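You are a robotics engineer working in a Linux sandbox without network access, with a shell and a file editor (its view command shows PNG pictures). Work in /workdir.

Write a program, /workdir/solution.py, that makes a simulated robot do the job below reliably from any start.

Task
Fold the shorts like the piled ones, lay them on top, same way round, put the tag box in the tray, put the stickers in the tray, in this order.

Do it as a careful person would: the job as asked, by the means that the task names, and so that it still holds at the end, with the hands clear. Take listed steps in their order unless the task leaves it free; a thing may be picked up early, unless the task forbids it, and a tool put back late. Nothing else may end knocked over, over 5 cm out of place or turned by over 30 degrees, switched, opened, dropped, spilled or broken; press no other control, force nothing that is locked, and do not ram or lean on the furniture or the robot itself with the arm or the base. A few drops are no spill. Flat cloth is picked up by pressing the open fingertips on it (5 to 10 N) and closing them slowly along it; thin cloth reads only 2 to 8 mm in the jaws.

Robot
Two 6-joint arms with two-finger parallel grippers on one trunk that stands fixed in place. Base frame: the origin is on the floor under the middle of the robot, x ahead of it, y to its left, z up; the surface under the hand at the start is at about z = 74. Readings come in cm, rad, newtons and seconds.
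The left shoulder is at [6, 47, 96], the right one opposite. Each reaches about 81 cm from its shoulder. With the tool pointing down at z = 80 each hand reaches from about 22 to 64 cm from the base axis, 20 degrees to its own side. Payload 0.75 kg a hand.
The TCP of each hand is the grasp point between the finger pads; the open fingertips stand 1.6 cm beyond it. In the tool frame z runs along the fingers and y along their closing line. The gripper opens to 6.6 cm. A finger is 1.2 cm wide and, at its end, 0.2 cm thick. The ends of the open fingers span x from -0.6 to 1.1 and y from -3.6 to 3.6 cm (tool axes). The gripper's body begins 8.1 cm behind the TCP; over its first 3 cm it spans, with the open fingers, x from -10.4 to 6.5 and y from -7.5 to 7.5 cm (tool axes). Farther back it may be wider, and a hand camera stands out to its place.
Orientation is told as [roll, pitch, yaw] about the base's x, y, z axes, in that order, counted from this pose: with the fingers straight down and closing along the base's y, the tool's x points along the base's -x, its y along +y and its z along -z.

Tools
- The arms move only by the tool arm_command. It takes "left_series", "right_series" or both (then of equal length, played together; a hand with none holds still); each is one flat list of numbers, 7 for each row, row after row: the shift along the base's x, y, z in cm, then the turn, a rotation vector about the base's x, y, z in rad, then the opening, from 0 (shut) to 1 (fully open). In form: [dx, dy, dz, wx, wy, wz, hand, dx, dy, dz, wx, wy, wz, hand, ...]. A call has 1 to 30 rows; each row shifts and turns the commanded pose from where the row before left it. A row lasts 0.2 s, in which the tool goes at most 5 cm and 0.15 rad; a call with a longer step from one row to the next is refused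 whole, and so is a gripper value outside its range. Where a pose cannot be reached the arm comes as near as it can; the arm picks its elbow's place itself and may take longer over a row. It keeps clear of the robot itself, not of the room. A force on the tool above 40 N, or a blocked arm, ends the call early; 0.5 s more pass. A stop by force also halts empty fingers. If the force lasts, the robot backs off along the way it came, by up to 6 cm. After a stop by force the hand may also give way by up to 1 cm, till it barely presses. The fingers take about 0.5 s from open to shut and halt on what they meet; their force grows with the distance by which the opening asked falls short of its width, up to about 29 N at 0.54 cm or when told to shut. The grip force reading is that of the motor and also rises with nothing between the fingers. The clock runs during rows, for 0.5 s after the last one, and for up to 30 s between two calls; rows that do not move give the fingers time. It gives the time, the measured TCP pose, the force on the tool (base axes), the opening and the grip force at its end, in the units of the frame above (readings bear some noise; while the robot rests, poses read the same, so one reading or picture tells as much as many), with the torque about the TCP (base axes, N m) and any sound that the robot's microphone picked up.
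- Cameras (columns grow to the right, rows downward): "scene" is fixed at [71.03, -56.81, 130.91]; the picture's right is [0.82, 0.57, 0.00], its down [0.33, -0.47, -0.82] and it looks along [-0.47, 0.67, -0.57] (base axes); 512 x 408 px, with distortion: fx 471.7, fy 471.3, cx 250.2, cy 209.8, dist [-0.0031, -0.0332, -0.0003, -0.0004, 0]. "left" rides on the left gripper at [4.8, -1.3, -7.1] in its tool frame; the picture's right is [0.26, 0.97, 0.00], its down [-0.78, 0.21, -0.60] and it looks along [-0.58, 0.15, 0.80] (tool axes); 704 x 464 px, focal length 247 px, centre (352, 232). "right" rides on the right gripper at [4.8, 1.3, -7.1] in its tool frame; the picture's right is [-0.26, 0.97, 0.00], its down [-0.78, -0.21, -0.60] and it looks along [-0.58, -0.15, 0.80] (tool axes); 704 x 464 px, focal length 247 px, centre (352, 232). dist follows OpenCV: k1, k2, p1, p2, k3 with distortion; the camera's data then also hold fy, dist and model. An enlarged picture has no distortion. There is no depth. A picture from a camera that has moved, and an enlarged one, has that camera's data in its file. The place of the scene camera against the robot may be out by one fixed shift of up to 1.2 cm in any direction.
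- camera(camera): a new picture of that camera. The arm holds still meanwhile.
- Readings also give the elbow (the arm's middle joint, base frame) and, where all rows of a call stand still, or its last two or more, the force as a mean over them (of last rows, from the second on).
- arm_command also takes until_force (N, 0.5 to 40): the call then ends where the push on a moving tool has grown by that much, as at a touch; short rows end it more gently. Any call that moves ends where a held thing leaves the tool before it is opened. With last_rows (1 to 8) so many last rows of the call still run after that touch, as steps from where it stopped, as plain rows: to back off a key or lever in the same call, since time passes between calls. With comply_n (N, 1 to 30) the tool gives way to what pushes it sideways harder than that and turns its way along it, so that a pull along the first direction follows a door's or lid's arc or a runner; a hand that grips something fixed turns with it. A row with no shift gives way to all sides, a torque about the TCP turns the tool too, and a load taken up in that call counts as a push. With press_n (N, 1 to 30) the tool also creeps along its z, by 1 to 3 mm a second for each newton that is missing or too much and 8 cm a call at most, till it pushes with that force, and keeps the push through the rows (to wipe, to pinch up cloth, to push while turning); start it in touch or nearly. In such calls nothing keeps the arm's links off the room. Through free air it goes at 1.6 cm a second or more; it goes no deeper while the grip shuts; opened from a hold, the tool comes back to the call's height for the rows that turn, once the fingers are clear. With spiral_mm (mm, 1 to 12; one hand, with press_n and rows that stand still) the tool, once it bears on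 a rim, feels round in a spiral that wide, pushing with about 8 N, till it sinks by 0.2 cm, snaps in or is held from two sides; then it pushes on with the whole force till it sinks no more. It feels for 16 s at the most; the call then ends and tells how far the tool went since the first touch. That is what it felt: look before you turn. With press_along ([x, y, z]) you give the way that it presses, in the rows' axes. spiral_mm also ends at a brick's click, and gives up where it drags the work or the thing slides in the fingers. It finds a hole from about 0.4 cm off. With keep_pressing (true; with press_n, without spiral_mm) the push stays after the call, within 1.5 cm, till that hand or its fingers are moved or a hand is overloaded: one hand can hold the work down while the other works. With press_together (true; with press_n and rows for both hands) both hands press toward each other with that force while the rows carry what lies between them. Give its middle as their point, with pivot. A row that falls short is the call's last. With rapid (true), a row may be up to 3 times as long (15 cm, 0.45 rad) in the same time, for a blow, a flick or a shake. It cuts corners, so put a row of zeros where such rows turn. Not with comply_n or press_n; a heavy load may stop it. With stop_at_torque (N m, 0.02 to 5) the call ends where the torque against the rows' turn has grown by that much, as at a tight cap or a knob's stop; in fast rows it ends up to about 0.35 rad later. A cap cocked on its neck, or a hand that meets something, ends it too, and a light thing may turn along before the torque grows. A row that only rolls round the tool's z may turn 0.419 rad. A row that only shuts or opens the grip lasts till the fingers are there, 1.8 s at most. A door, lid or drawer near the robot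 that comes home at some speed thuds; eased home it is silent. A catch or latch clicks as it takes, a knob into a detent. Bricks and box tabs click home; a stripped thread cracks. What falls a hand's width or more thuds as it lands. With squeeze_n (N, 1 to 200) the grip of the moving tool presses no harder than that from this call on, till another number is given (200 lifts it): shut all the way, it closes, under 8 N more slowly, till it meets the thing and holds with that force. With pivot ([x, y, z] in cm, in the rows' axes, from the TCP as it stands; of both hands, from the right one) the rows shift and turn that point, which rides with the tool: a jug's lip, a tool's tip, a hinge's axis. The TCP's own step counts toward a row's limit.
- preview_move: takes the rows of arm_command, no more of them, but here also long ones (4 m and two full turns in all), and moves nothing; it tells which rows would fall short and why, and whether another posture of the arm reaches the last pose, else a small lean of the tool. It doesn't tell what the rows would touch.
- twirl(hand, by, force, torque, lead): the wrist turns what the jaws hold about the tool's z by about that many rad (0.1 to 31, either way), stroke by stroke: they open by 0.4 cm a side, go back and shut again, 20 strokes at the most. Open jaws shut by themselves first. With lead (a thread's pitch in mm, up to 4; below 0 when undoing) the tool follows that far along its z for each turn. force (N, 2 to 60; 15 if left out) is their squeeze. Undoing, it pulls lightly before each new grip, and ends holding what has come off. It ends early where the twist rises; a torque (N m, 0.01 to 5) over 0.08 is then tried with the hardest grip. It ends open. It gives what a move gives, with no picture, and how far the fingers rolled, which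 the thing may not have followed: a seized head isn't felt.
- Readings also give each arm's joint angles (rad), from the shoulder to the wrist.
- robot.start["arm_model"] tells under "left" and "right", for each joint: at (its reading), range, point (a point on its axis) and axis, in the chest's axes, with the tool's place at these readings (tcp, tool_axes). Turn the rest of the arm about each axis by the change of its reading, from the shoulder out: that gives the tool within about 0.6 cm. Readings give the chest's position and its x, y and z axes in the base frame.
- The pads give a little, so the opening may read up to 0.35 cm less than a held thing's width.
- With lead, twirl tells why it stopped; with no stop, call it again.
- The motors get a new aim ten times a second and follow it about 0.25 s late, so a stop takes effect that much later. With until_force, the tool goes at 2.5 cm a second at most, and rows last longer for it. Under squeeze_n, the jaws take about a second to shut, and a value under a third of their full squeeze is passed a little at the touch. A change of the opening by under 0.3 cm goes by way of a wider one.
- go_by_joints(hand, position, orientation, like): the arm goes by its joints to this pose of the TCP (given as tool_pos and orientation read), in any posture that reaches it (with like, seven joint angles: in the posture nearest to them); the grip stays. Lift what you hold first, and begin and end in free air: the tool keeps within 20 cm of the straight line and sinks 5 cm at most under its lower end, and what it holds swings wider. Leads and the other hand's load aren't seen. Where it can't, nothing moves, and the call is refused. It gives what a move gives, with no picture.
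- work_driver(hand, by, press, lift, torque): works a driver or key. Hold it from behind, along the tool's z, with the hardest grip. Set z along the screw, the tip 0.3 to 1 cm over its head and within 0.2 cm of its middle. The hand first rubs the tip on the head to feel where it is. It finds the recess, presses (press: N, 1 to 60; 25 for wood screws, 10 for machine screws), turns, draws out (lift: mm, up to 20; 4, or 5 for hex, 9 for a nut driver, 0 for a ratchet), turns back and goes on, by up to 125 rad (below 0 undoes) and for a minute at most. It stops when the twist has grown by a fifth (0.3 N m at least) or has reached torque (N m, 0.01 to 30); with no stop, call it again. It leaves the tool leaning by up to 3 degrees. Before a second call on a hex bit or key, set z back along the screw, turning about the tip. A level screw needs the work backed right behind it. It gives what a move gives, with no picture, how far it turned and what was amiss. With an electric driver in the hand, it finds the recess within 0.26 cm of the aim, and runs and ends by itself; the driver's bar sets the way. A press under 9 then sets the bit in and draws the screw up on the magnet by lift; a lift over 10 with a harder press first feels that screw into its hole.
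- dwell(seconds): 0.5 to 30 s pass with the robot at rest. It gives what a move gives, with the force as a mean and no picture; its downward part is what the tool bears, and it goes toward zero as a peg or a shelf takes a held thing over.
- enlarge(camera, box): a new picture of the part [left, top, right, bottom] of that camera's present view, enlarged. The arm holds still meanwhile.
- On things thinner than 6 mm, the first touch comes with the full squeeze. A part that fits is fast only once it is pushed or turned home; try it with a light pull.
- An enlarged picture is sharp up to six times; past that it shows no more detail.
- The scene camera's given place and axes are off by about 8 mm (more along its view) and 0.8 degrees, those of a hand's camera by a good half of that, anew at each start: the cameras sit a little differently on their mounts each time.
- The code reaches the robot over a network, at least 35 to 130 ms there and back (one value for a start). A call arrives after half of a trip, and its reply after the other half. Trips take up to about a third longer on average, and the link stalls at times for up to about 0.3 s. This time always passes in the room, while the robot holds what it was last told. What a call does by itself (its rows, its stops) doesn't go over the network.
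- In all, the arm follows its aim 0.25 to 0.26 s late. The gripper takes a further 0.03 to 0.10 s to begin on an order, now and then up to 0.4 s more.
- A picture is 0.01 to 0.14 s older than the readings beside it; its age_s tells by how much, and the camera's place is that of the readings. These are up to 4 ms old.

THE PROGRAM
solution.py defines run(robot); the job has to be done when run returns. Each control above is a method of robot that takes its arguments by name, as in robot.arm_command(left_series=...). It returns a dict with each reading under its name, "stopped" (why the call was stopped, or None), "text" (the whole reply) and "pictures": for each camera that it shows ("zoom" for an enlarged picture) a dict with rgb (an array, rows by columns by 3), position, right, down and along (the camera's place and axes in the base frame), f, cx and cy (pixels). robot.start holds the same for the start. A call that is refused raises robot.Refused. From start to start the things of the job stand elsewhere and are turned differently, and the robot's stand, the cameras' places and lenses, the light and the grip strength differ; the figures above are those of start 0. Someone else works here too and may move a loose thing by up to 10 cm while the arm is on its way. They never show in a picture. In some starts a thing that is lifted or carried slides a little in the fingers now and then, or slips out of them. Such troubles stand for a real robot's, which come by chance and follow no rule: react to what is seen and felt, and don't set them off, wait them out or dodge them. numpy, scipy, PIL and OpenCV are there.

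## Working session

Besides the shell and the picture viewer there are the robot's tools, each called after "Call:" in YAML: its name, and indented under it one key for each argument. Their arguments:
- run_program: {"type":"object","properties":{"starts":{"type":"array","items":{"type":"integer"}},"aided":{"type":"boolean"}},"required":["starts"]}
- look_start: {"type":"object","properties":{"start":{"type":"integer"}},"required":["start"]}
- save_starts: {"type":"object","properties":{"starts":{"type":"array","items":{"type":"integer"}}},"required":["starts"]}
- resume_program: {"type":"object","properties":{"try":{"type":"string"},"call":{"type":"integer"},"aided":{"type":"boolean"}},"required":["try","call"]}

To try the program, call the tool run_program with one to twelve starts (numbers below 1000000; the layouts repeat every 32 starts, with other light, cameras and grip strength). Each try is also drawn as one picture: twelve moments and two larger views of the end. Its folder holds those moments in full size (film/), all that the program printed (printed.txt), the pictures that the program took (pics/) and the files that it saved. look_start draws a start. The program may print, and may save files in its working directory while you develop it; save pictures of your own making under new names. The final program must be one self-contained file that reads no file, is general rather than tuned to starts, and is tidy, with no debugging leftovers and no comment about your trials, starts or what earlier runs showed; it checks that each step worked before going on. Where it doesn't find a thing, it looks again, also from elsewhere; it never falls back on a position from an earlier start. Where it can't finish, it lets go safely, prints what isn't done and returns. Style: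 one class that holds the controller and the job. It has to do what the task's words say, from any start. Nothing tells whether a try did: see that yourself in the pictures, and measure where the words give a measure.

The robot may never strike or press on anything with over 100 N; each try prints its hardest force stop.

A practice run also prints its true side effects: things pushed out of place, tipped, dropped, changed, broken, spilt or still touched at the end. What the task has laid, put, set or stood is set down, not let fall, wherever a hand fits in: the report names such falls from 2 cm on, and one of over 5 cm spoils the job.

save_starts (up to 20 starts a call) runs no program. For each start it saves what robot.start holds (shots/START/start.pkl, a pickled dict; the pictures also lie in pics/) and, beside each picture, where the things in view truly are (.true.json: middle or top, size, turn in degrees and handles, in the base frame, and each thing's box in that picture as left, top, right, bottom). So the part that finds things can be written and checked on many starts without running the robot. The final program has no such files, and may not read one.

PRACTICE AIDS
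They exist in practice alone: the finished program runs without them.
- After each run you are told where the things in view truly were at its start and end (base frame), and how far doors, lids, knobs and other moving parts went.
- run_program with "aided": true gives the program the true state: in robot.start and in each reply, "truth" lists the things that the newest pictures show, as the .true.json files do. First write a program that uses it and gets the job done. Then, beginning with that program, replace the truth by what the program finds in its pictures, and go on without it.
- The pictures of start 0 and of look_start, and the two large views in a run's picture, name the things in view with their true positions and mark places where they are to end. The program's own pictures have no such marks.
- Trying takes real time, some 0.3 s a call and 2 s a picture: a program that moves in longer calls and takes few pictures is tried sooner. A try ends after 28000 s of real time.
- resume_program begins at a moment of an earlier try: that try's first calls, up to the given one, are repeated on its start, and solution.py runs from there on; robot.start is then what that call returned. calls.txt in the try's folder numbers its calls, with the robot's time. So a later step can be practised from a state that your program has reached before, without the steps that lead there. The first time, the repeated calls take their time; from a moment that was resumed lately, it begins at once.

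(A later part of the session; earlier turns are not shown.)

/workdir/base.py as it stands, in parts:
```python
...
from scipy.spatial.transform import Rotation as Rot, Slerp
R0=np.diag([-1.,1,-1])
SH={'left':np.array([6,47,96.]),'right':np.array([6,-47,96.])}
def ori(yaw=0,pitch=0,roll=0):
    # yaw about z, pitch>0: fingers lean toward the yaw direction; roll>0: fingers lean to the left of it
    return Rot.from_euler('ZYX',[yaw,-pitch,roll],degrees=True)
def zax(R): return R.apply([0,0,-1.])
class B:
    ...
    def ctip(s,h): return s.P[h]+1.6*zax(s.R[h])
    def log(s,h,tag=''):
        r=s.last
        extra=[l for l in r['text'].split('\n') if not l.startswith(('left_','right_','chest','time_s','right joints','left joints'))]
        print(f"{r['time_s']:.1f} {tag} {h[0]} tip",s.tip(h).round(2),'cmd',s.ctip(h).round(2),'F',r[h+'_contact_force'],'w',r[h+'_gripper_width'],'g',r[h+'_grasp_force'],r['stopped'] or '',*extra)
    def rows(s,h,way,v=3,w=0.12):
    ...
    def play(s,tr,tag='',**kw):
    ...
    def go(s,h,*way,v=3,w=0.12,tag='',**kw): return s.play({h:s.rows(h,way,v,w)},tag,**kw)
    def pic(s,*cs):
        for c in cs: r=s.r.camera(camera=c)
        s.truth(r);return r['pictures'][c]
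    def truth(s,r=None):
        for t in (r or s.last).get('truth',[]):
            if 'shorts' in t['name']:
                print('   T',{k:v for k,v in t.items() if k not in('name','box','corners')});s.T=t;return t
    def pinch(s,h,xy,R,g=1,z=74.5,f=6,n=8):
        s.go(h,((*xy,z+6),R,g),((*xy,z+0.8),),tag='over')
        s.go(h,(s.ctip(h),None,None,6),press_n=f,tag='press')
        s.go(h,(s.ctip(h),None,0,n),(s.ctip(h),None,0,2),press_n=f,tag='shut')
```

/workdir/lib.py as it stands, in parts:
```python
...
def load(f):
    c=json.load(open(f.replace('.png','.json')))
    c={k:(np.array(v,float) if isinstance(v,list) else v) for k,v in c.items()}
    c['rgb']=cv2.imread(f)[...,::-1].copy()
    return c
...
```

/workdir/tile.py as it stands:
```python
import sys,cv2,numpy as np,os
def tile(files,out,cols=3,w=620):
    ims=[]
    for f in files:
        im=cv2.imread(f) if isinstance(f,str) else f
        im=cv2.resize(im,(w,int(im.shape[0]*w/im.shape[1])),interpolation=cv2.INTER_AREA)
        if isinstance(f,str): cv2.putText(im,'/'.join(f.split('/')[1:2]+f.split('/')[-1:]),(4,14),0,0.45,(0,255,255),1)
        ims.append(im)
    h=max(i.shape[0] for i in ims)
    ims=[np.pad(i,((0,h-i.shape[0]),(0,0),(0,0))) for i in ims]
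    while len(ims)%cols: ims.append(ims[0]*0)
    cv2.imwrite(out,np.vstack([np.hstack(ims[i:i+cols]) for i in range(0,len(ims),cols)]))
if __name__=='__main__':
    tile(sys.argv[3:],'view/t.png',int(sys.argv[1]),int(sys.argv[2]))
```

Call:
run_program:
  starts: [26]
  aided: true

```text
start 26: the program ran to its end; ended at 39 s after 29 calls; force stops 0; side effects: none; picture: runs/005_start26/film.png
truly, at the start (base frame, cm): red shorts middle [48.8, -38.0, 74.3], its own corners (two of the hem, then the upper outer ends) [[25.0, -6.3, 74.6], [25.0, -69.7, 74.6], [73.0, -57.8, 74.7], [72.9, -18.5, 75.1]], the middle of its top edge [73.0, -38.0, 74.2], 100% lying open; tag box middle [34.4, 12.5, 75.4], turned 113.0 degrees; order tray top [48.0, 6.0, 74.4], turned -90.0 degrees; stickers middle [32.5, 2.0, 75.3], turned 33.0 degrees; tray middle [48.0, 6.0, 76.0], turned -90.0 degrees
truly, at the end (base frame, cm): red shorts middle [49.3, -50.8, 75.0], its own corners (two of the hem, then the upper outer ends) [[49.3, -47.0, 76.6], [25.7, -68.5, 74.3], [73.0, -54.5, 74.5], [51.0, -42.3, 76.8]], the middle of its top edge [69.3, -41.4, 78.5], 47% lying open; tag box middle [34.4, 12.5, 75.4], turned 113.0 degrees; order tray top [48.0, 6.0, 74.4], turned -90.0 degrees; stickers middle [32.5, 2.0, 75.3], turned 33.0 degrees; tray middle [48.0, 6.0, 76.0], turned -90.0 degrees
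9, 2.7] w 4.58 g 0.1 
9.1 press r tip [ 49.01 -11.74  74.1 ] cmd [ 49.  -11.5  75.3] F [-4.1, -3.2, 8.5] w 4.62 g 0.3 
22.2 shut r tip [ 49.36 -11.95  74.16] cmd [ 49.  -11.5  74.1] F [2.4, 0.7, 9.3] w 0.66 g 9.6 
   T {'centre': [48.9, -36.2, 74.3], 'top_z': 76.5, 'own_corners': [[27.8, -3.5, 74.3], [25.6, -68.4, 74.4], [72.8, -56.0, 74.5], [72.5, -16.6, 74.9]], 'lies_open': 0.99, 'neck': [72.8, -36.1, 74.2]}
24.5 arc r tip [ 48.63 -13.48  80.  ] cmd [ 49.  -13.1  82.2] F [11.8, 8.5, -4.5] w 0.35 g 19.8 
   T {'centre': [48.9, -36.2, 74.7], 'top_z': 82.3, 'own_corners': [[30.5, -3.5, 74.4], [25.5, -68.4, 74.4], [73.1, -55.3, 74.5], [71.5, -15.8, 75.1]], 'lies_open': 0.97, 'neck': [72.4, -35.4, 74.2]}
26.8 arc r tip [ 49.15 -24.85  92.34] cmd [ 49.   -24.75  94.01] F [10.6, 5.7, -1.3] w 0.35 g 19.9 
   T {'centre': [49.4, -38.3, 77.0], 'top_z': 94.6, 'own_corners': [[50.7, -20.5, 74.6], [25.6, -68.4, 74.3], [73.0, -54.4, 74.5], [65.7, -16.7, 77.3]], 'lies_open': 0.74, 'neck': [71.0, -34.5, 74.2]}
29.1 arc r tip [ 49.07 -42.68  95.37] cmd [ 49.   -42.6   96.68] F [10.6, 1.6, -0.5] w 0.35 g 20.2 
   T {'centre': [49.5, -44.6, 78.2], 'top_z': 97.6, 'own_corners': [[49.8, -35.8, 77.9], [25.6, -68.4, 74.3], [73.0, -54.4, 74.5], [51.8, -31.4, 75.6]], 'lies_open': 0.56, 'neck': [70.1, -34.8, 74.4]}
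31.3 arc r tip [ 49.   -58.13  88.83] cmd [ 49.   -58.3   88.98] F [1.2, 1.0, 1.7] w 0.35 g 19.6 
   T {'centre': [49.4, -49.7, 76.5], 'top_z': 91.0, 'own_corners': [[49.8, -45.8, 75.8], [25.6, -68.5, 74.3], [73.0, -54.5, 74.5], [51.0, -39.9, 76.9]], 'lies_open': 0.47, 'neck': [69.3, -41.1, 78.6]}
33.6 arc r tip [ 48.88 -64.39  75.97] cmd [ 49.   -64.44  76.07] F [0.5, -0.2, 3.4] w 0.35 g 19.9 
   T {'centre': [49.4, -50.8, 75.0], 'top_z': 78.8, 'own_corners': [[49.6, -47.1, 77.0], [25.7, -68.5, 74.3], [73.0, -54.5, 74.5], [51.1, -42.4, 77.0]], 'lies_open': 0.46, 'neck': [69.3, -41.4, 78.5]}
   T {'centre': [49.4, -50.8, 75.0], 'top_z': 78.8, 'own_corners': [[49.6, -47.1, 77.0], [25.7, -68.5, 74.3], [73.0, -54.5, 74.5], [51.1, -42.4, 77.0]], 'lies_open': 0.46, 'neck': [69.3, -41.4, 78.5]}
36.5  r tip [ 48.37 -64.22  84.22] cmd [ 49.   -64.44  86.07] F [-1.4, 0.1, -5.4] w 4.65 g 0.0 
39.0  r tip [ 40.29 -50.14 108.66] cmd [ 40. -50. 110.] F [0.2, -0.7, -4.2] w 6.44 g 0.0 
   T {'centre': [49.3, -50.8, 75.0], 'top_z': 79.3, 'own_corners': [[49.3, -47.0, 76.6], [25.7, -68.5, 74.3], [73.0, -54.5, 74.5], [51.0, -42.3, 76.8]], 'lies_open': 0.47, 'neck': [69.3, -41.4, 78.5]}
```

```bash
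cd /workdir; d=$(ls -d runs/* | tail -1); cat $d/printed.txt; python3 tile.py 4 480 $(ls $d/pics/*.png | grep -v 000_)
```

```text
   T {'centre': [48.8, -38.0, 74.3], 'top_z': 75.8, 'own_corners': [[25.0, -6.3, 74.6], [25.0, -69.7, 74.6], [73.0, -57.8, 74.7], [72.9, -18.5, 75.1]], 'lies_open': 1.0, 'neck': [73.0, -38.0, 74.2]}
3.0  l tip [ 43.73  11.48 105.35] cmd [ 45.  12. 105.] F [-4.1, 3.7, -1.0] w 6.61 g 0.1  left hand out of reach, approached as far as the arm can: row 12 (row 12: the arm is stretched; short by 1.3 cm and 0.087 rad)
5.5  r tip [ 48.76 -11.74  89.78] cmd [ 49.  -11.5  90. ] F [-9.3, -8.6, -1.2] w 6.61 g 0.0 
   T {'centre': [48.8, -38.0, 74.3], 'top_z': 75.8, 'own_corners': [[25.0, -6.3, 74.6], [25.0, -69.7, 74.6], [73.0, -57.8, 74.7], [72.9, -18.5, 75.1]], 'lies_open': 1.0, 'neck': [73.0, -38.0, 74.2]}
7.3 over r tip [ 48.99 -11.77  75.62] cmd [ 49.  -11.5  75.3] F [1.8, 0.9, 2.7] w 4.58 g 0.1 
9.1 press r tip [ 49.01 -11.74  74.1 ] cmd [ 49.  -11.5  75.3] F [-4.1, -3.2, 8.5] w 4.62 g 0.3 
22.2 shut r tip [ 49.36 -11.95  74.16] cmd [ 49.  -11.5  74.1] F [2.4, 0.7, 9.3] w 0.66 g 9.6 
   T {'centre': [48.9, -36.2, 74.3], 'top_z': 76.5, 'own_corners': [[27.8, -3.5, 74.3], [25.6, -68.4, 74.4], [72.8, -56.0, 74.5], [72.5, -16.6, 74.9]], 'lies_open': 0.99, 'neck': [72.8, -36.1, 74.2]}
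24.5 arc r tip [ 48.63 -13.48  80.  ] cmd [ 49.  -13.1  82.2] F [11.8, 8.5, -4.5] w 0.35 g 19.8 
   T {'centre': [48.9, -36.2, 74.7], 'top_z': 82.3, 'own_corners': [[30.5, -3.5, 74.4], [25.5, -68.4, 74.4], [73.1, -55.3, 74.5], [71.5, -15.8, 75.1]], 'lies_open': 0.97, 'neck': [72.4, -35.4, 74.2]}
26.8 arc r tip [ 49.15 -24.85  92.34] cmd [ 49.   -24.75  94.01] F [10.6, 5.7, -1.3] w 0.35 g 19.9 
   T {'centre': [49.4, -38.3, 77.0], 'top_z': 94.6, 'own_corners': [[50.7, -20.5, 74.6], [25.6, -68.4, 74.3], [73.0, -54.4, 74.5], [65.7, -16.7, 77.3]], 'lies_open': 0.74, 'neck': [71.0, -34.5, 74.2]}
29.1 arc r tip [ 49.07 -42.68  95.37] cmd [ 49.   -42.6   96.68] F [10.6, 1.6, -0.5] w 0.35 g 20.2 
   T {'centre': [49.5, -44.6, 78.2], 'top_z': 97.6, 'own_corners': [[49.8, -35.8, 77.9], [25.6, -68.4, 74.3], [73.0, -54.4, 74.5], [51.8, -31.4, 75.6]], 'lies_open': 0.56, 'neck': [70.1, -34.8, 74.4]}
31.3 arc r tip [ 49.   -58.13  88.83] cmd [ 49.   -58.3   88.98] F [1.2, 1.0, 1.7] w 0.35 g 19.6 
   T {'centre': [49.4, -49.7, 76.5], 'top_z': 91.0, 'own_corners': [[49.8, -45.8, 75.8], [25.6, -68.5, 74.3], [73.0, -54.5, 74.5], [51.0, -39.9, 76.9]], 'lies_open': 0.47, 'neck': [69.3, -41.1, 78.6]}
33.6 arc r tip [ 48.88 -64.39  75.97] cmd [ 49.   -64.44  76.07] F [0.5, -0.2, 3.4] w 0.35 g 19.9 
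   T {'centre': [49.4, -50.8, 75.0], 'top_z': 78.8, 'own_corners': [[49.6, -47.1, 77.0], [25.7, -68.5, 74.3], [73.0, -54.5, 74.5], [51.1, -42.4, 77.0]], 'lies_open': 0.46, 'neck': [69.3, -41.4, 78.5]}
   T {'centre': [49.4, -50.8, 75.0], 'top_z': 78.8, 'own_corners': [[49.6, -47.1, 77.0], [25.7, -68.5, 74.3], [73.0, -54.5, 74.5], [51.1, -42.4, 77.0]], 'lies_open': 0.46, 'neck': [69.3, -41.4, 78.5]}
36.5  r tip [ 48.37 -64.22  84.22] cmd [ 49.   -64.44  86.07] F [-1.4, 0.1, -5.4] w 4.65 g 0.0 
39.0  r tip [ 40.29 -50.14 108.66] cmd [ 40. -50. 110.] F [0.2, -0.7, -4.2] w 6.44 g 0.0 
   T {'centre': [49.3, -50.8, 75.0], 'top_z': 79.3, 'own_corners': [[49.3, -47.0, 76.6], [25.7, -68.5, 74.3], [73.0, -54.5, 74.5], [51.0, -42.3, 76.8]], 'lies_open': 0.47, 'neck': [69.3, -41.4, 78.5]}
```

View /workdir/view/t.png

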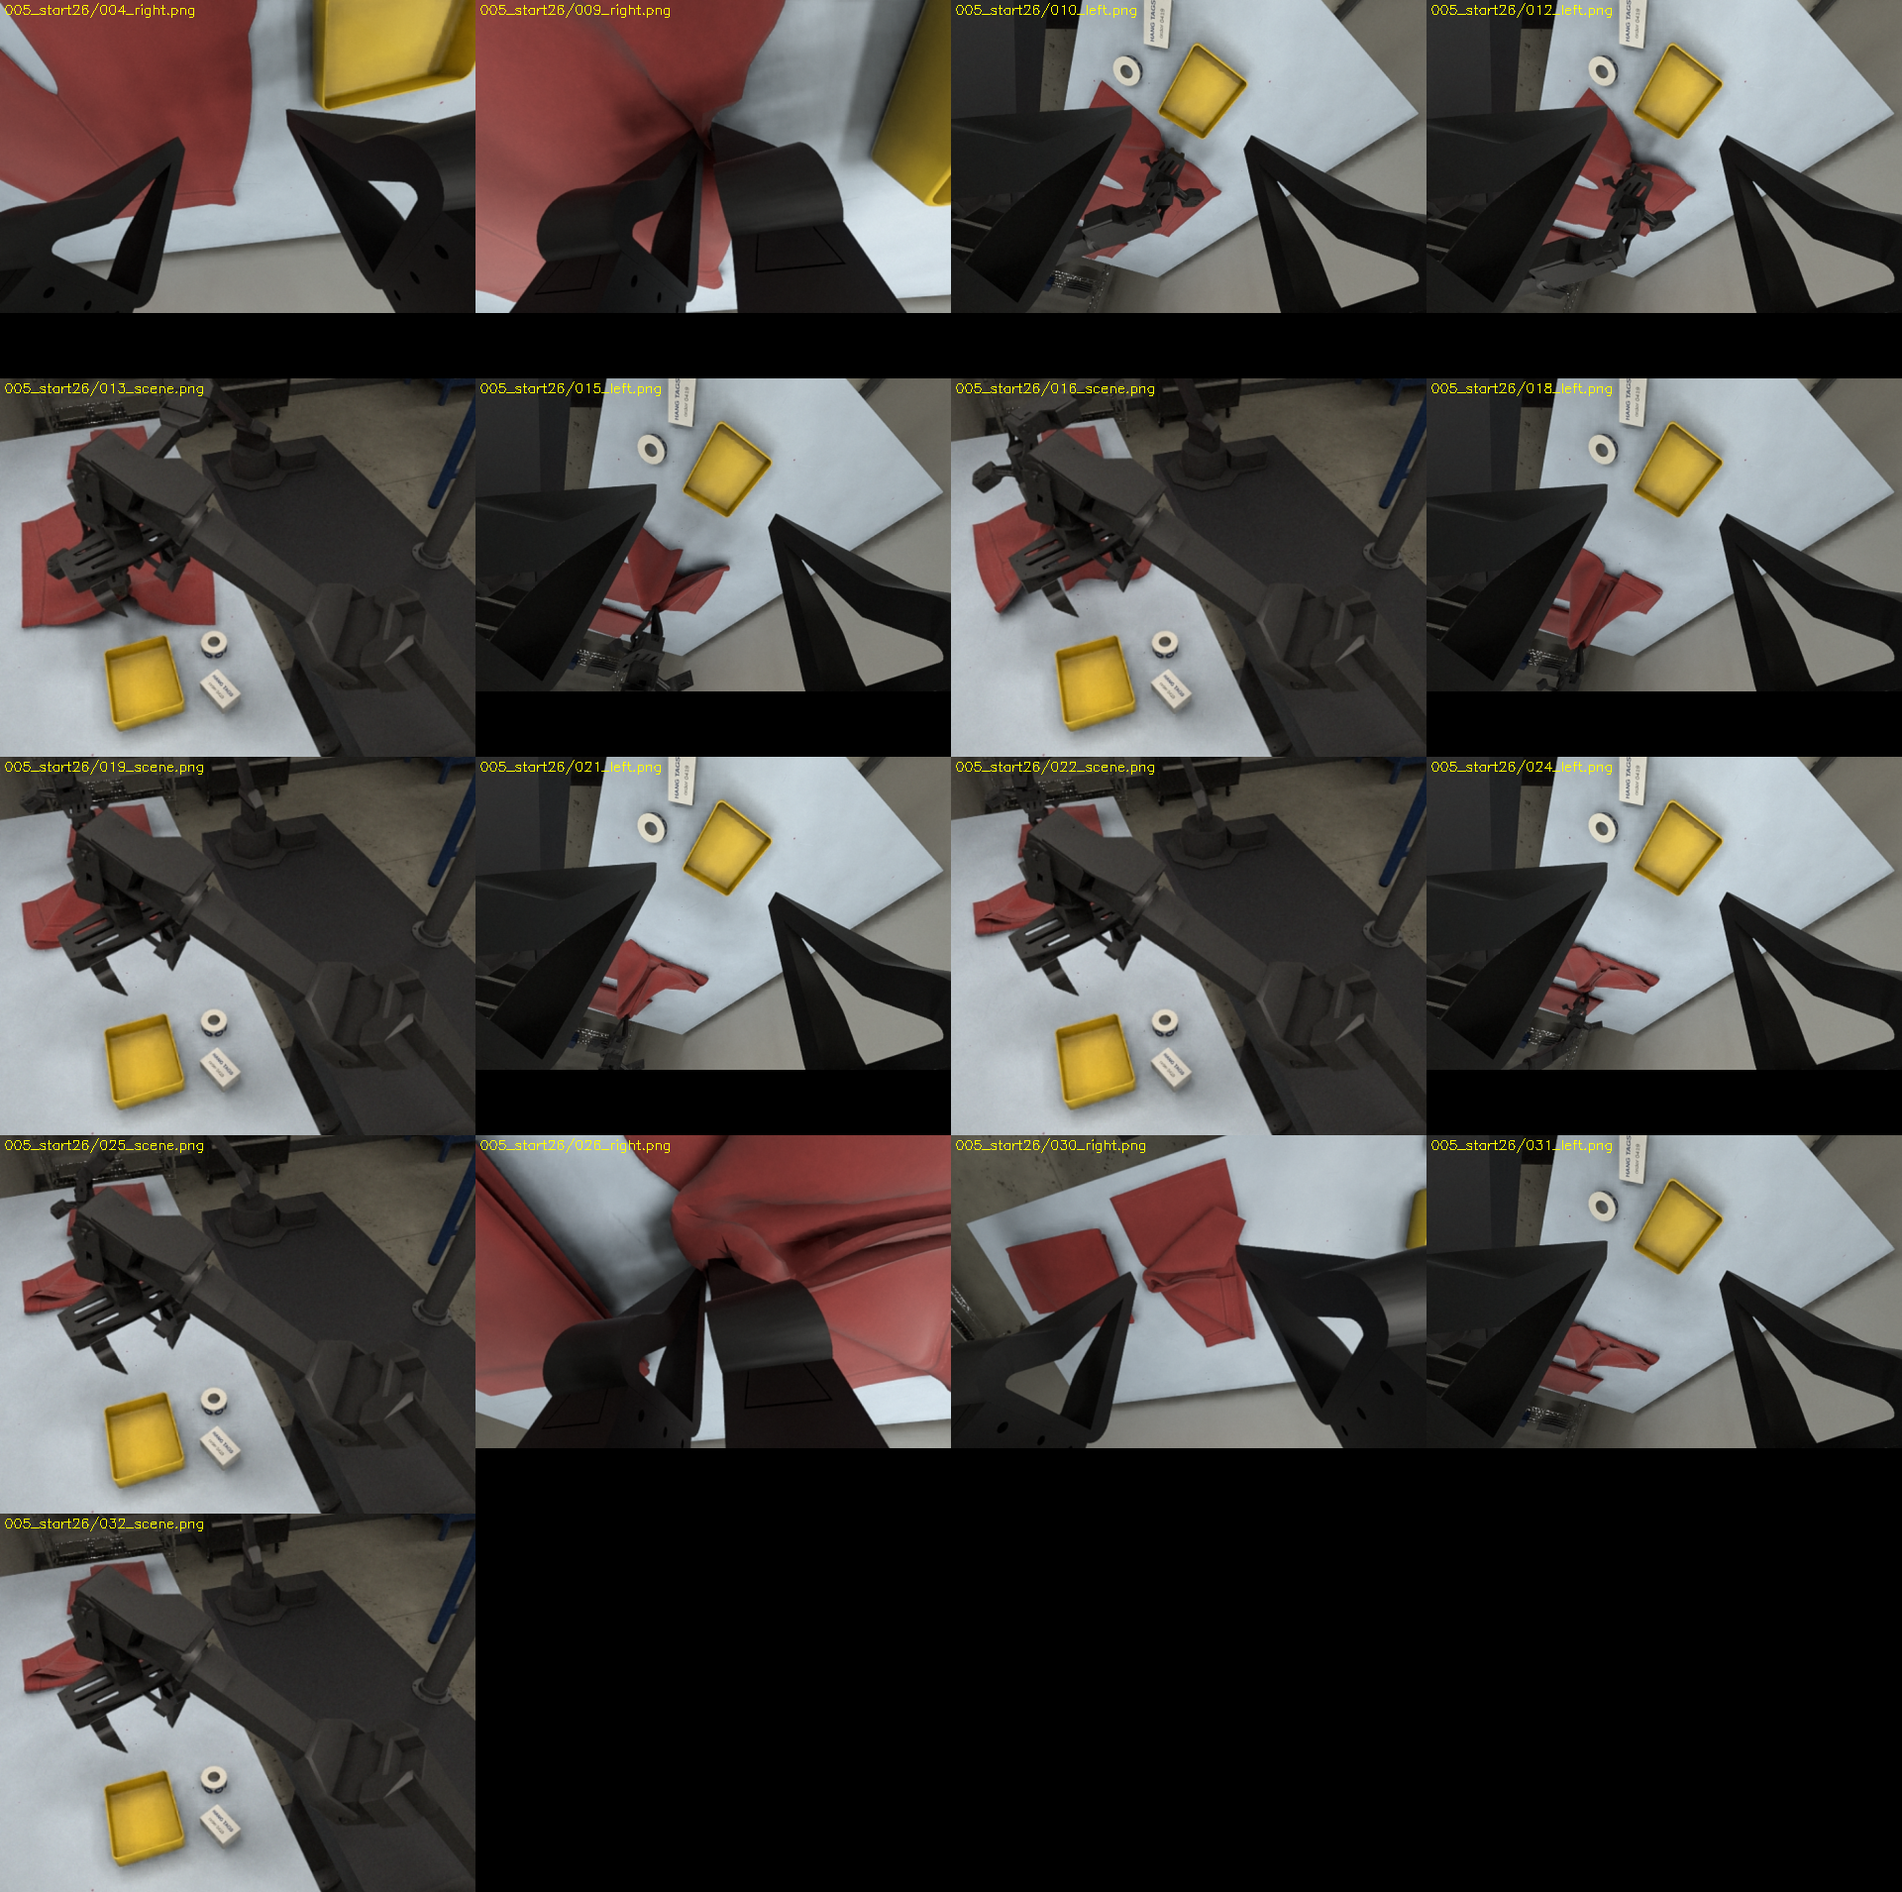

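```bash
cd /workdir; python3 - <<'E'
s=open('base.py').read()
s=s.replace("R0=np.diag","LOG=open('log.txt','w')\ndef say(*a): print(*a,file=LOG,flush=True)\nR0=np.diag").replace("        print(f\"{r[","        say(f\"{r[").replace("print('   T',{k:v for k,v in t.items() if k not in('name','box','corners')});s.T=t","say('   T',*[v for k,v in t.items() if k not in('name','box','corners')]);s.T=t")
s=s.replace("f=6,n=8","f=6,n=3").replace("(s.ctip(h),None,0,2),press_n","(s.ctip(h),None,0,1),press_n")
s+='''
    def look(s,x,y,z=116,yaw=0,pitch=0):
        s.go('right',((x,y,z),ori(yaw,pitch),1),v=4,tag='look');s.pic('right')
    def drop(s,h,g=0.6,up=8):
        s.go(h,(s.ctip(h),None,g,2),(s.ctip(h)-zax(s.R[h])*3+[0,0,up-3],),tag='drop')
def radial(h,p):
    d=np.array(p[:2])-SH[h][:2];return np.degrees(np.arctan2(d[1],d[0]))
def need(h,p,lim=59):
    r=np.linalg.norm(np.array(p[:2])-SH[h][:2])
    for t in range(0,100):
        a=np.radians(t)
        if np.hypot(r-21.6*np.sin(a),p[2]+21.6*np.cos(a)-96)<lim: return t
    return 80
def lean(h,p,yaw,t=None):
    a=np.radians(radial(h,p));t=need(h,p) if t is None else t
    return Rot.from_rotvec(np.radians(t)*np.array([np.sin(a),-np.cos(a),0]))*ori(yaw)
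'''
open('base.py','w').write(s)
E
cat > mk.py <<'E'
import sys,pickle,glob
K={tuple(pickle.load(open(f,'rb'))['pictures']['scene']['position'].round(2).tolist()):int(f.split('/')[1]) for f in glob.glob('shots/*/start.pkl')}
s=''.join(open(f).read()+'\n' for f in sys.argv[1:])
s+=f"KEYS={K}\ndef which(robot):\n    p=robot.start['pictures']['scene']['position']\n    return KEYS[min(KEYS,key=lambda k:np.linalg.norm(p-k))]\n"
open('solution.py','w').write(s)
E
cat > e2.py <<'E'
def run(robot):
    b=B(robot);T=b.truth();x0=T['own_corners'][0][0];yc=T['neck'][1];k=which(robot);h='right'
    W=lambda u,v,z=0:np.array([x0+u,yc+v,74.5+z])
    if k!=14: b.go('left',((32,15,102),ori(-80,55)),v=4)
    if k in(8,16,22):
        sg=1 if k!=16 else -1
        p=W(45.5,18.3*sg);R=ori(15,need(h,W(45.5,18.3))+3)
        b.go(h,(p+[-5,0,12],R,0.6),v=4)
        b.pinch(h,p[:2],R,g=0.6)
        b.go(h,*[(W(45.5-2*np.sin(a),18.3*sg*np.cos(a),15*np.sin(a)),) for a in np.radians(np.linspace(0,174,20)[1:])],tag='arc')
        b.drop(h);b.look(x0+15,yc);b.pic('left')
        c=np.array(b.T['own_corners']);m=(c[2]+c[3])/4+np.array(b.T['neck'])/2
        if k==22: R=ori(0,15);p=m+[-2,0,0];yaw=0
        else: p=m+[-2.3,0,0];R=ori(90);yaw=90
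        b.go(h,(p+[-5,0,12],R,0.8),v=4)
        b.pinch(h,p[:2],R,g=0.8,z=75)
        b.pic('right')
        b.go(h,((x0+30,m[1],100),lean(h,p,yaw,20)),((x0+20,m[1],126),lean(h,p,yaw,30)),v=2.5)
        b.pic('left','scene')
        b.go(h,((x0+4,m[1],125),lean(h,p,yaw,30)),v=2)
        b.pic('left')
        b.go(h,((x0+8,m[1],117),lean(h,p,yaw,30)),((x0+48,m[1],77),lean(h,p,yaw,20)),v=2)
        b.drop(h);b.look(x0+15,m[1]);b.pic('left')
    if k==14:
        p=W(45.5,18.3);R=ori(15,need(h,p)+3);q=W(2.5,30);RL=ori(-90,20)
        b.go('left',(q+[0,0,12],RL,0.6),v=4);b.pinch('left',q[:2],RL,g=0.6)
        b.go(h,(p+[-5,0,12],R,0.6),v=4);b.pinch(h,p[:2],R,g=0.6)
        b.play({'left':b.rows('left',[(W(2.5,20,12),ori(-85,50),None,8),(W(4,10,16),ori(-80,75),None,8),(W(7,10,8),ori(-80,75),None,8)]),
                h:b.rows(h,[(W(45,14,7),None,None,8),(W(44,-2,15),None,None,8),(W(45.5,-18.3,1.5),None,None,8)])})
        b.pic('scene');b.drop(h);b.look(x0+15,yc-5);b.pic('left')
        b.go('left',(W(6,13,2),ori(-80,55)));b.drop('left');b.go('left',((32,15,102),ori(-80,55)),v=4);b.pic('right')
        c=np.array(b.T['own_corners']);p=c[0]+[1.5,1,0]
        b.pinch(h,p[:2],ori(0),g=0.5,z=75.5,f=2);b.pic('right')
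        b.go(h,(W(5,5,8),),(W(2.5,-15,10),),(W(2.5,-30,2),),v=2)
        b.drop(h);b.look(x0+15,yc-5);b.pic('left')
    if k in(12,26):
        if k==12:
            c=np.array([24,0]);r=20;a0=0
        else:
            c=np.array([24,0]);r=23;a0=60
        P=lambda a:W(*(c+r*np.array([np.cos(np.radians(a+a0)),np.sin(np.radians(a+a0))])),0.5)
        R=ori(0,25);b.go(h,(P(0)+[-5,0,12],R,0.6),v=4);b.pinch(h,P(0)[:2],R,g=0.5)
        for a in(15,30,45,60):
            b.go(h,(P(a),lean(h,P(a),a,max(25,need(h,P(a))))),v=1.5);b.pic('left')
        b.drop(h);b.look(x0+15,yc-5)
E
python3 mk.py base.py e2.py
```

```text
(no output)
```

Call:
run_program:
  starts: [8,16,22,14,12,26]
  aided: true

```text
start 8: the program ran to its end; ended at 50 s after 26 calls; force stops 0; side effects: none; picture: runs/006_start8/film.png
truly, at the start (base frame, cm): red shorts middle [43.8, -33.0, 74.3], its own corners (two of the hem, then the upper outer ends) [[20.0, -1.3, 74.6], [20.0, -64.7, 74.6], [68.0, -52.8, 74.7], [67.9, -13.5, 75.1]], the middle of its top edge [68.0, -33.0, 74.2], 100% lying open; tag box middle [28.0, 23.1, 75.4], turned 15.0 degrees; order tray top [43.0, 11.0, 74.4], turned -90.0 degrees; stickers middle [24.3, 9.8, 75.3], turned -157.0 degrees; tray middle [43.0, 11.0, 76.0], turned -90.0 degrees
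truly, at the end (base frame, cm): red shorts middle [47.5, -40.1, 74.6], its own corners (two of the hem, then the upper outer ends) [[46.0, -9.9, 74.8], [21.5, -63.8, 74.4], [69.3, -51.6, 74.4], [67.7, -49.7, 76.6]], the middle of its top edge [69.0, -32.1, 74.9], 71% lying open; tag box middle [28.0, 23.1, 75.4], turned 15.0 degrees; order tray top [43.0, 11.0, 74.4], turned -90.0 degrees; stickers middle [24.3, 9.8, 75.3], turned -157.0 degrees; tray middle [43.0, 11.0, 76.0], turned -90.0 degrees

start 16: the program ran to its end; ended at 52 s after 26 calls; force stops 0; side effects: none; picture: runs/006_start16/film.png
truly, at the start (base frame, cm): red shorts middle [43.8, -33.0, 74.3], its own corners (two of the hem, then the upper outer ends) [[20.0, -1.3, 74.6], [20.0, -64.7, 74.6], [68.0, -52.8, 74.7], [67.9, -13.5, 75.1]], the middle of its top edge [68.0, -33.0, 74.2], 100% lying open; tag box middle [38.2, 24.6, 75.4], turned -177.0 degrees; order tray top [43.0, 11.0, 74.4], turned -90.0 degrees; stickers middle [23.7, 16.9, 75.3], turned 84.0 degrees; tray middle [43.0, 11.0, 76.0], turned -90.0 degrees
truly, at the end (base frame, cm): red shorts middle [47.9, -25.5, 74.6], its own corners (two of the hem, then the upper outer ends) [[21.8, -1.9, 74.3], [46.2, -56.0, 74.2], [67.6, -15.5, 76.3], [69.4, -14.4, 74.8]], the middle of its top edge [69.1, -32.2, 75.9], 69% lying open; tag box middle [38.2, 24.6, 75.4], turned -177.0 degrees; order tray top [43.0, 11.0, 74.4], turned -90.0 degrees; stickers middle [23.7, 16.9, 75.3], turned 84.0 degrees; tray middle [43.0, 11.0, 76.0], turned -90.0 degrees

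start 22: the program ran to its end; ended at 56 s after 26 calls; force stops 0; side effects: none; picture: runs/006_start22/film.png
truly, at the start (base frame, cm): red shorts middle [43.8, -33.0, 74.3], its own corners (two of the hem, then the upper outer ends) [[20.0, -1.3, 74.6], [20.0, -64.7, 74.6], [68.0, -52.8, 74.7], [67.9, -13.5, 75.1]], the middle of its top edge [68.0, -33.0, 74.2], 100% lying open; tag box middle [27.6, 18.5, 75.4], turned -67.0 degrees; order tray top [43.0, 11.0, 74.4], turned -90.0 degrees; stickers middle [28.9, 4.6, 75.3], turned 87.0 degrees; tray middle [43.0, 11.0, 76.0], turned -90.0 degrees
truly, at the end (base frame, cm): red shorts middle [39.6, -40.1, 75.7], its own corners (two of the hem, then the upper outer ends) [[20.0, -30.1, 74.1], [40.7, -44.1, 74.1], [50.0, -35.6, 74.1], [63.2, -41.7, 74.1]], the middle of its top edge [62.2, -33.2, 74.6], 36% lying open; tag box middle [27.6, 18.5, 75.4], turned -67.0 degrees; order tray top [43.0, 11.0, 74.4], turned -90.0 degrees; stickers middle [28.9, 4.6, 75.3], turned 87.0 degrees; tray middle [43.0, 11.0, 76.0], turned -90.0 degrees

start 14: the program ran to its end; ended at 52 s after 27 calls; force stops 0; side effects: none; picture: runs/006_start14/film.png
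truly, at the start (base frame, cm): red shorts middle [48.8, -38.0, 74.3], its own corners (two of the hem, then the upper outer ends) [[25.0, -6.3, 74.6], [25.0, -69.7, 74.6], [73.0, -57.8, 74.7], [72.9, -18.5, 75.1]], the middle of its top edge [73.0, -38.0, 74.2], 100% lying open; tag box middle [33.0, 21.7, 75.4], turned 142.0 degrees; order tray top [48.0, 6.0, 74.4], turned -90.0 degrees; stickers middle [34.6, -0.9, 75.3], turned 122.0 degrees; tray middle [48.0, 6.0, 76.0], turned -90.0 degrees
truly, at the end (base frame, cm): red shorts middle [49.8, -44.2, 74.6], its own corners (two of the hem, then the upper outer ends) [[30.0, -24.4, 74.1], [26.7, -68.6, 74.4], [74.5, -56.5, 74.6], [70.4, -45.8, 78.7]], the middle of its top edge [74.5, -37.3, 74.2], 63% lying open; tag box middle [33.0, 21.7, 75.4], turned 142.0 degrees; order tray top [48.0, 6.0, 74.4], turned -90.0 degrees; stickers middle [34.6, -0.9, 75.3], turned 122.0 degrees; tray middle [48.0, 6.0, 76.0], turned -90.0 degrees

start 12: the program ran to its end; ended at 22 s after 16 calls; force stops 0; side effects: none; picture: runs/006_start12/film.png
truly, at the start (base frame, cm): red shorts middle [48.8, -33.0, 74.3], its own corners (two of the hem, then the upper outer ends) [[25.0, -1.3, 74.6], [25.0, -64.7, 74.6], [73.0, -52.8, 74.7], [72.9, -13.5, 75.1]], the middle of its top edge [73.0, -33.0, 74.2], 100% lying open; tag box middle [37.1, 26.2, 75.4], turned 78.0 degrees; order tray top [48.0, 11.0, 74.4], turned -90.0 degrees; stickers middle [30.8, 8.0, 75.3], turned -66.0 degrees; tray middle [48.0, 11.0, 76.0], turned -90.0 degrees
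truly, at the end (base frame, cm): red shorts middle [47.0, -25.3, 74.3], its own corners (two of the hem, then the upper outer ends) [[18.5, -4.3, 67.7], [41.4, -64.7, 74.2], [75.5, -28.9, 74.5], [62.9, -1.1, 74.9]], the middle of its top edge [64.4, -14.3, 74.3], 94% lying open; tag box middle [37.1, 26.2, 75.4], turned 78.0 degrees; order tray top [48.0, 11.0, 74.4], turned -90.0 degrees; stickers middle [30.8, 8.0, 75.3], turned -66.0 degrees; tray middle [48.0, 11.0, 76.0], turned -90.0 degrees

start 26: the program ran to its end; ended at 22 s after 16 calls; force stops 0; side effects: none; picture: runs/006_start26/film.png
truly, at the start (base frame, cm): red shorts middle [48.8, -38.0, 74.3], its own corners (two of the hem, then the upper outer ends) [[25.0, -6.3, 74.6], [25.0, -69.7, 74.6], [73.0, -57.8, 74.7], [72.9, -18.5, 75.1]], the middle of its top edge [73.0, -38.0, 74.2], 100% lying open; tag box middle [34.4, 12.5, 75.4], turned 113.0 degrees; order tray top [48.0, 6.0, 74.4], turned -90.0 degrees; stickers middle [32.5, 2.0, 75.3], turned 33.0 degrees; tray middle [48.0, 6.0, 76.0], turned -90.0 degrees
truly, at the end (base frame, cm): red shorts middle [40.8, -35.2, 73.7], its own corners (two of the hem, then the upper outer ends) [[20.0, -18.3, 59.0], [32.4, -72.5, 74.1], [70.7, -41.4, 74.5], [51.0, -7.3, 74.9]], the middle of its top edge [60.9, -24.1, 74.2], 89% lying open; tag box middle [34.4, 12.5, 75.4], turned 113.0 degrees; order tray top [48.0, 6.0, 74.4], turned -90.0 degrees; stickers middle [32.5, 2.0, 75.3], turned 33.0 degrees; tray middle [48.0, 6.0, 76.0], turned -90.0 degrees
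```

```bash
cd /workdir; ls runs
```

```text
002_start1
004_start0
005_start26
006_start12
006_start14
006_start16
006_start22
006_start26
006_start8
```

```bash
cd /workdir; sed -i 's|        im=cv2.resize|        if isinstance(f,str) and ("_left" in f or "_right" in f): im=im[::-1,::-1].copy()\n        im=cv2.resize|' tile.py; for s in 8 22 14; do echo == $s; grep -E "press|shut|reach|left" runs/006_start$s/log.txt | cut -c1-220; done; python3 tile.py 5 390 $(ls runs/006_start{8,22,14}/pics/*.png | grep -v -E "000_") $(ls runs/006_start{12,26}/pics/*right.png | grep -v 000_)
```

```text
== 8
8.7 press r tip [ 65.91 -14.54  74.61] cmd [ 65.5 -14.7  75.3] F [-13.6, -7.4, 7.4] w 3.94 g 0.2 
10.4 shut r tip [ 66.29 -14.51  74.54] cmd [ 65.5 -14.7  74.6] F [-13.8, -8.3, 8.6] w 0.22 g 32.3 
24.9 over r tip [ 65.22 -41.01  81.93] cmd [ 66.45 -41.38  75.8 ] F [-5.6, 0.1, 1.3] w 5.25 g 0.0  right hand out of reach, approached as far as the arm can: row 3 (row 3: joint 2 at its end (1 is at the shoulder); short
26.7 press r tip [ 64.74 -41.05  78.45] cmd [ 65.22 -41.01  81.93] F [17.6, 0.9, -3.3] w 5.25 g 0.0 
28.8 shut r tip [ 64.81 -41.06  77.93] cmd [ 65.22 -41.01  78.45] F [-4.2, -0.2, -1.7] w 0.0 g 21.9 
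== 22
8.9 press r tip [ 65.79 -14.45  74.89] cmd [ 65.5 -14.7  75.3] F [-9.5, -5.2, 7.7] w 3.92 g 0.3 
16.3 shut r tip [ 66.25 -14.28  74.78] cmd [ 65.5  -14.7   74.88] F [-9.3, -6.6, 9.1] w 0.46 g 1.8 
32.4 press r tip [ 67.45 -40.58  74.94] cmd [ 66.88 -41.1   75.8 ] F [-12.4, -1.2, 9.4] w 5.29 g 0.1 
35.0 shut r tip [ 67.66 -40.77  74.8 ] cmd [ 66.88 -41.1   74.93] F [-12.6, -1.8, 8.4] w 0.81 g 19.3 
== 14
6.5 press l tip [27.6  -8.11 74.44] cmd [27.5 -8.  75.3] F [-2.5, 7.6, 9.0] w 4.0 g 0.0 
9.1 shut l tip [27.74 -8.61 74.45] cmd [27.5  -8.   74.44] F [-3.7, 7.1, 8.3] w 0.33 g 22.8 
14.6 press r tip [ 71.07 -19.32  74.2 ] cmd [ 70.5 -19.7  75.3] F [-15.4, -6.7, 7.4] w 4.0 g 0.0 
16.7 shut r tip [ 71.44 -19.4   74.27] cmd [ 70.5  -19.7   74.19] F [-9.4, -4.6, 8.8] w 0.3 g 23.3 
21.9  l tip [ 30.99 -28.04  85.02] cmd [ 32.  -28.   82.5] F [0.1, 1.9, 4.9] w 0.33 g 23.2  left hand out of reach, approached as far as the arm can: row 21 (row 21: joint 2 at its end (1 is at the shoulder); short by 1.
21.9  r tip [ 70.42 -49.47  79.81] cmd [ 70.5 -56.3  76. ] F [-7.7, 2.2, 1.0] w 0.3 g 23.0  left hand out of reach, approached as far as the arm can: row 21 (row 21: joint 2 at its end (1 is at the shoulder); short by 1.
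28.5  l tip [ 30.4  -26.11  79.71] cmd [ 31.  -25.   76.5] F [0.4, -1.1, -0.3] w 0.33 g 23.0  left hand out of reach, approached as far as the arm can: row 3 (row 3: joint 2 at its end (1 is at the shoulder); short by 0.
38.9 press r tip [ 32.19 -23.97  77.02] cmd [ 31.5 -23.4  76.3] F [1.0, 1.3, 2.8] w 3.29 g 0.0 
40.5 shut r tip [ 32.21 -24.07  76.79] cmd [ 31.5  -23.4   77.02] F [0.6, 1.4, 2.6] w 0.0 g 18.0 
```

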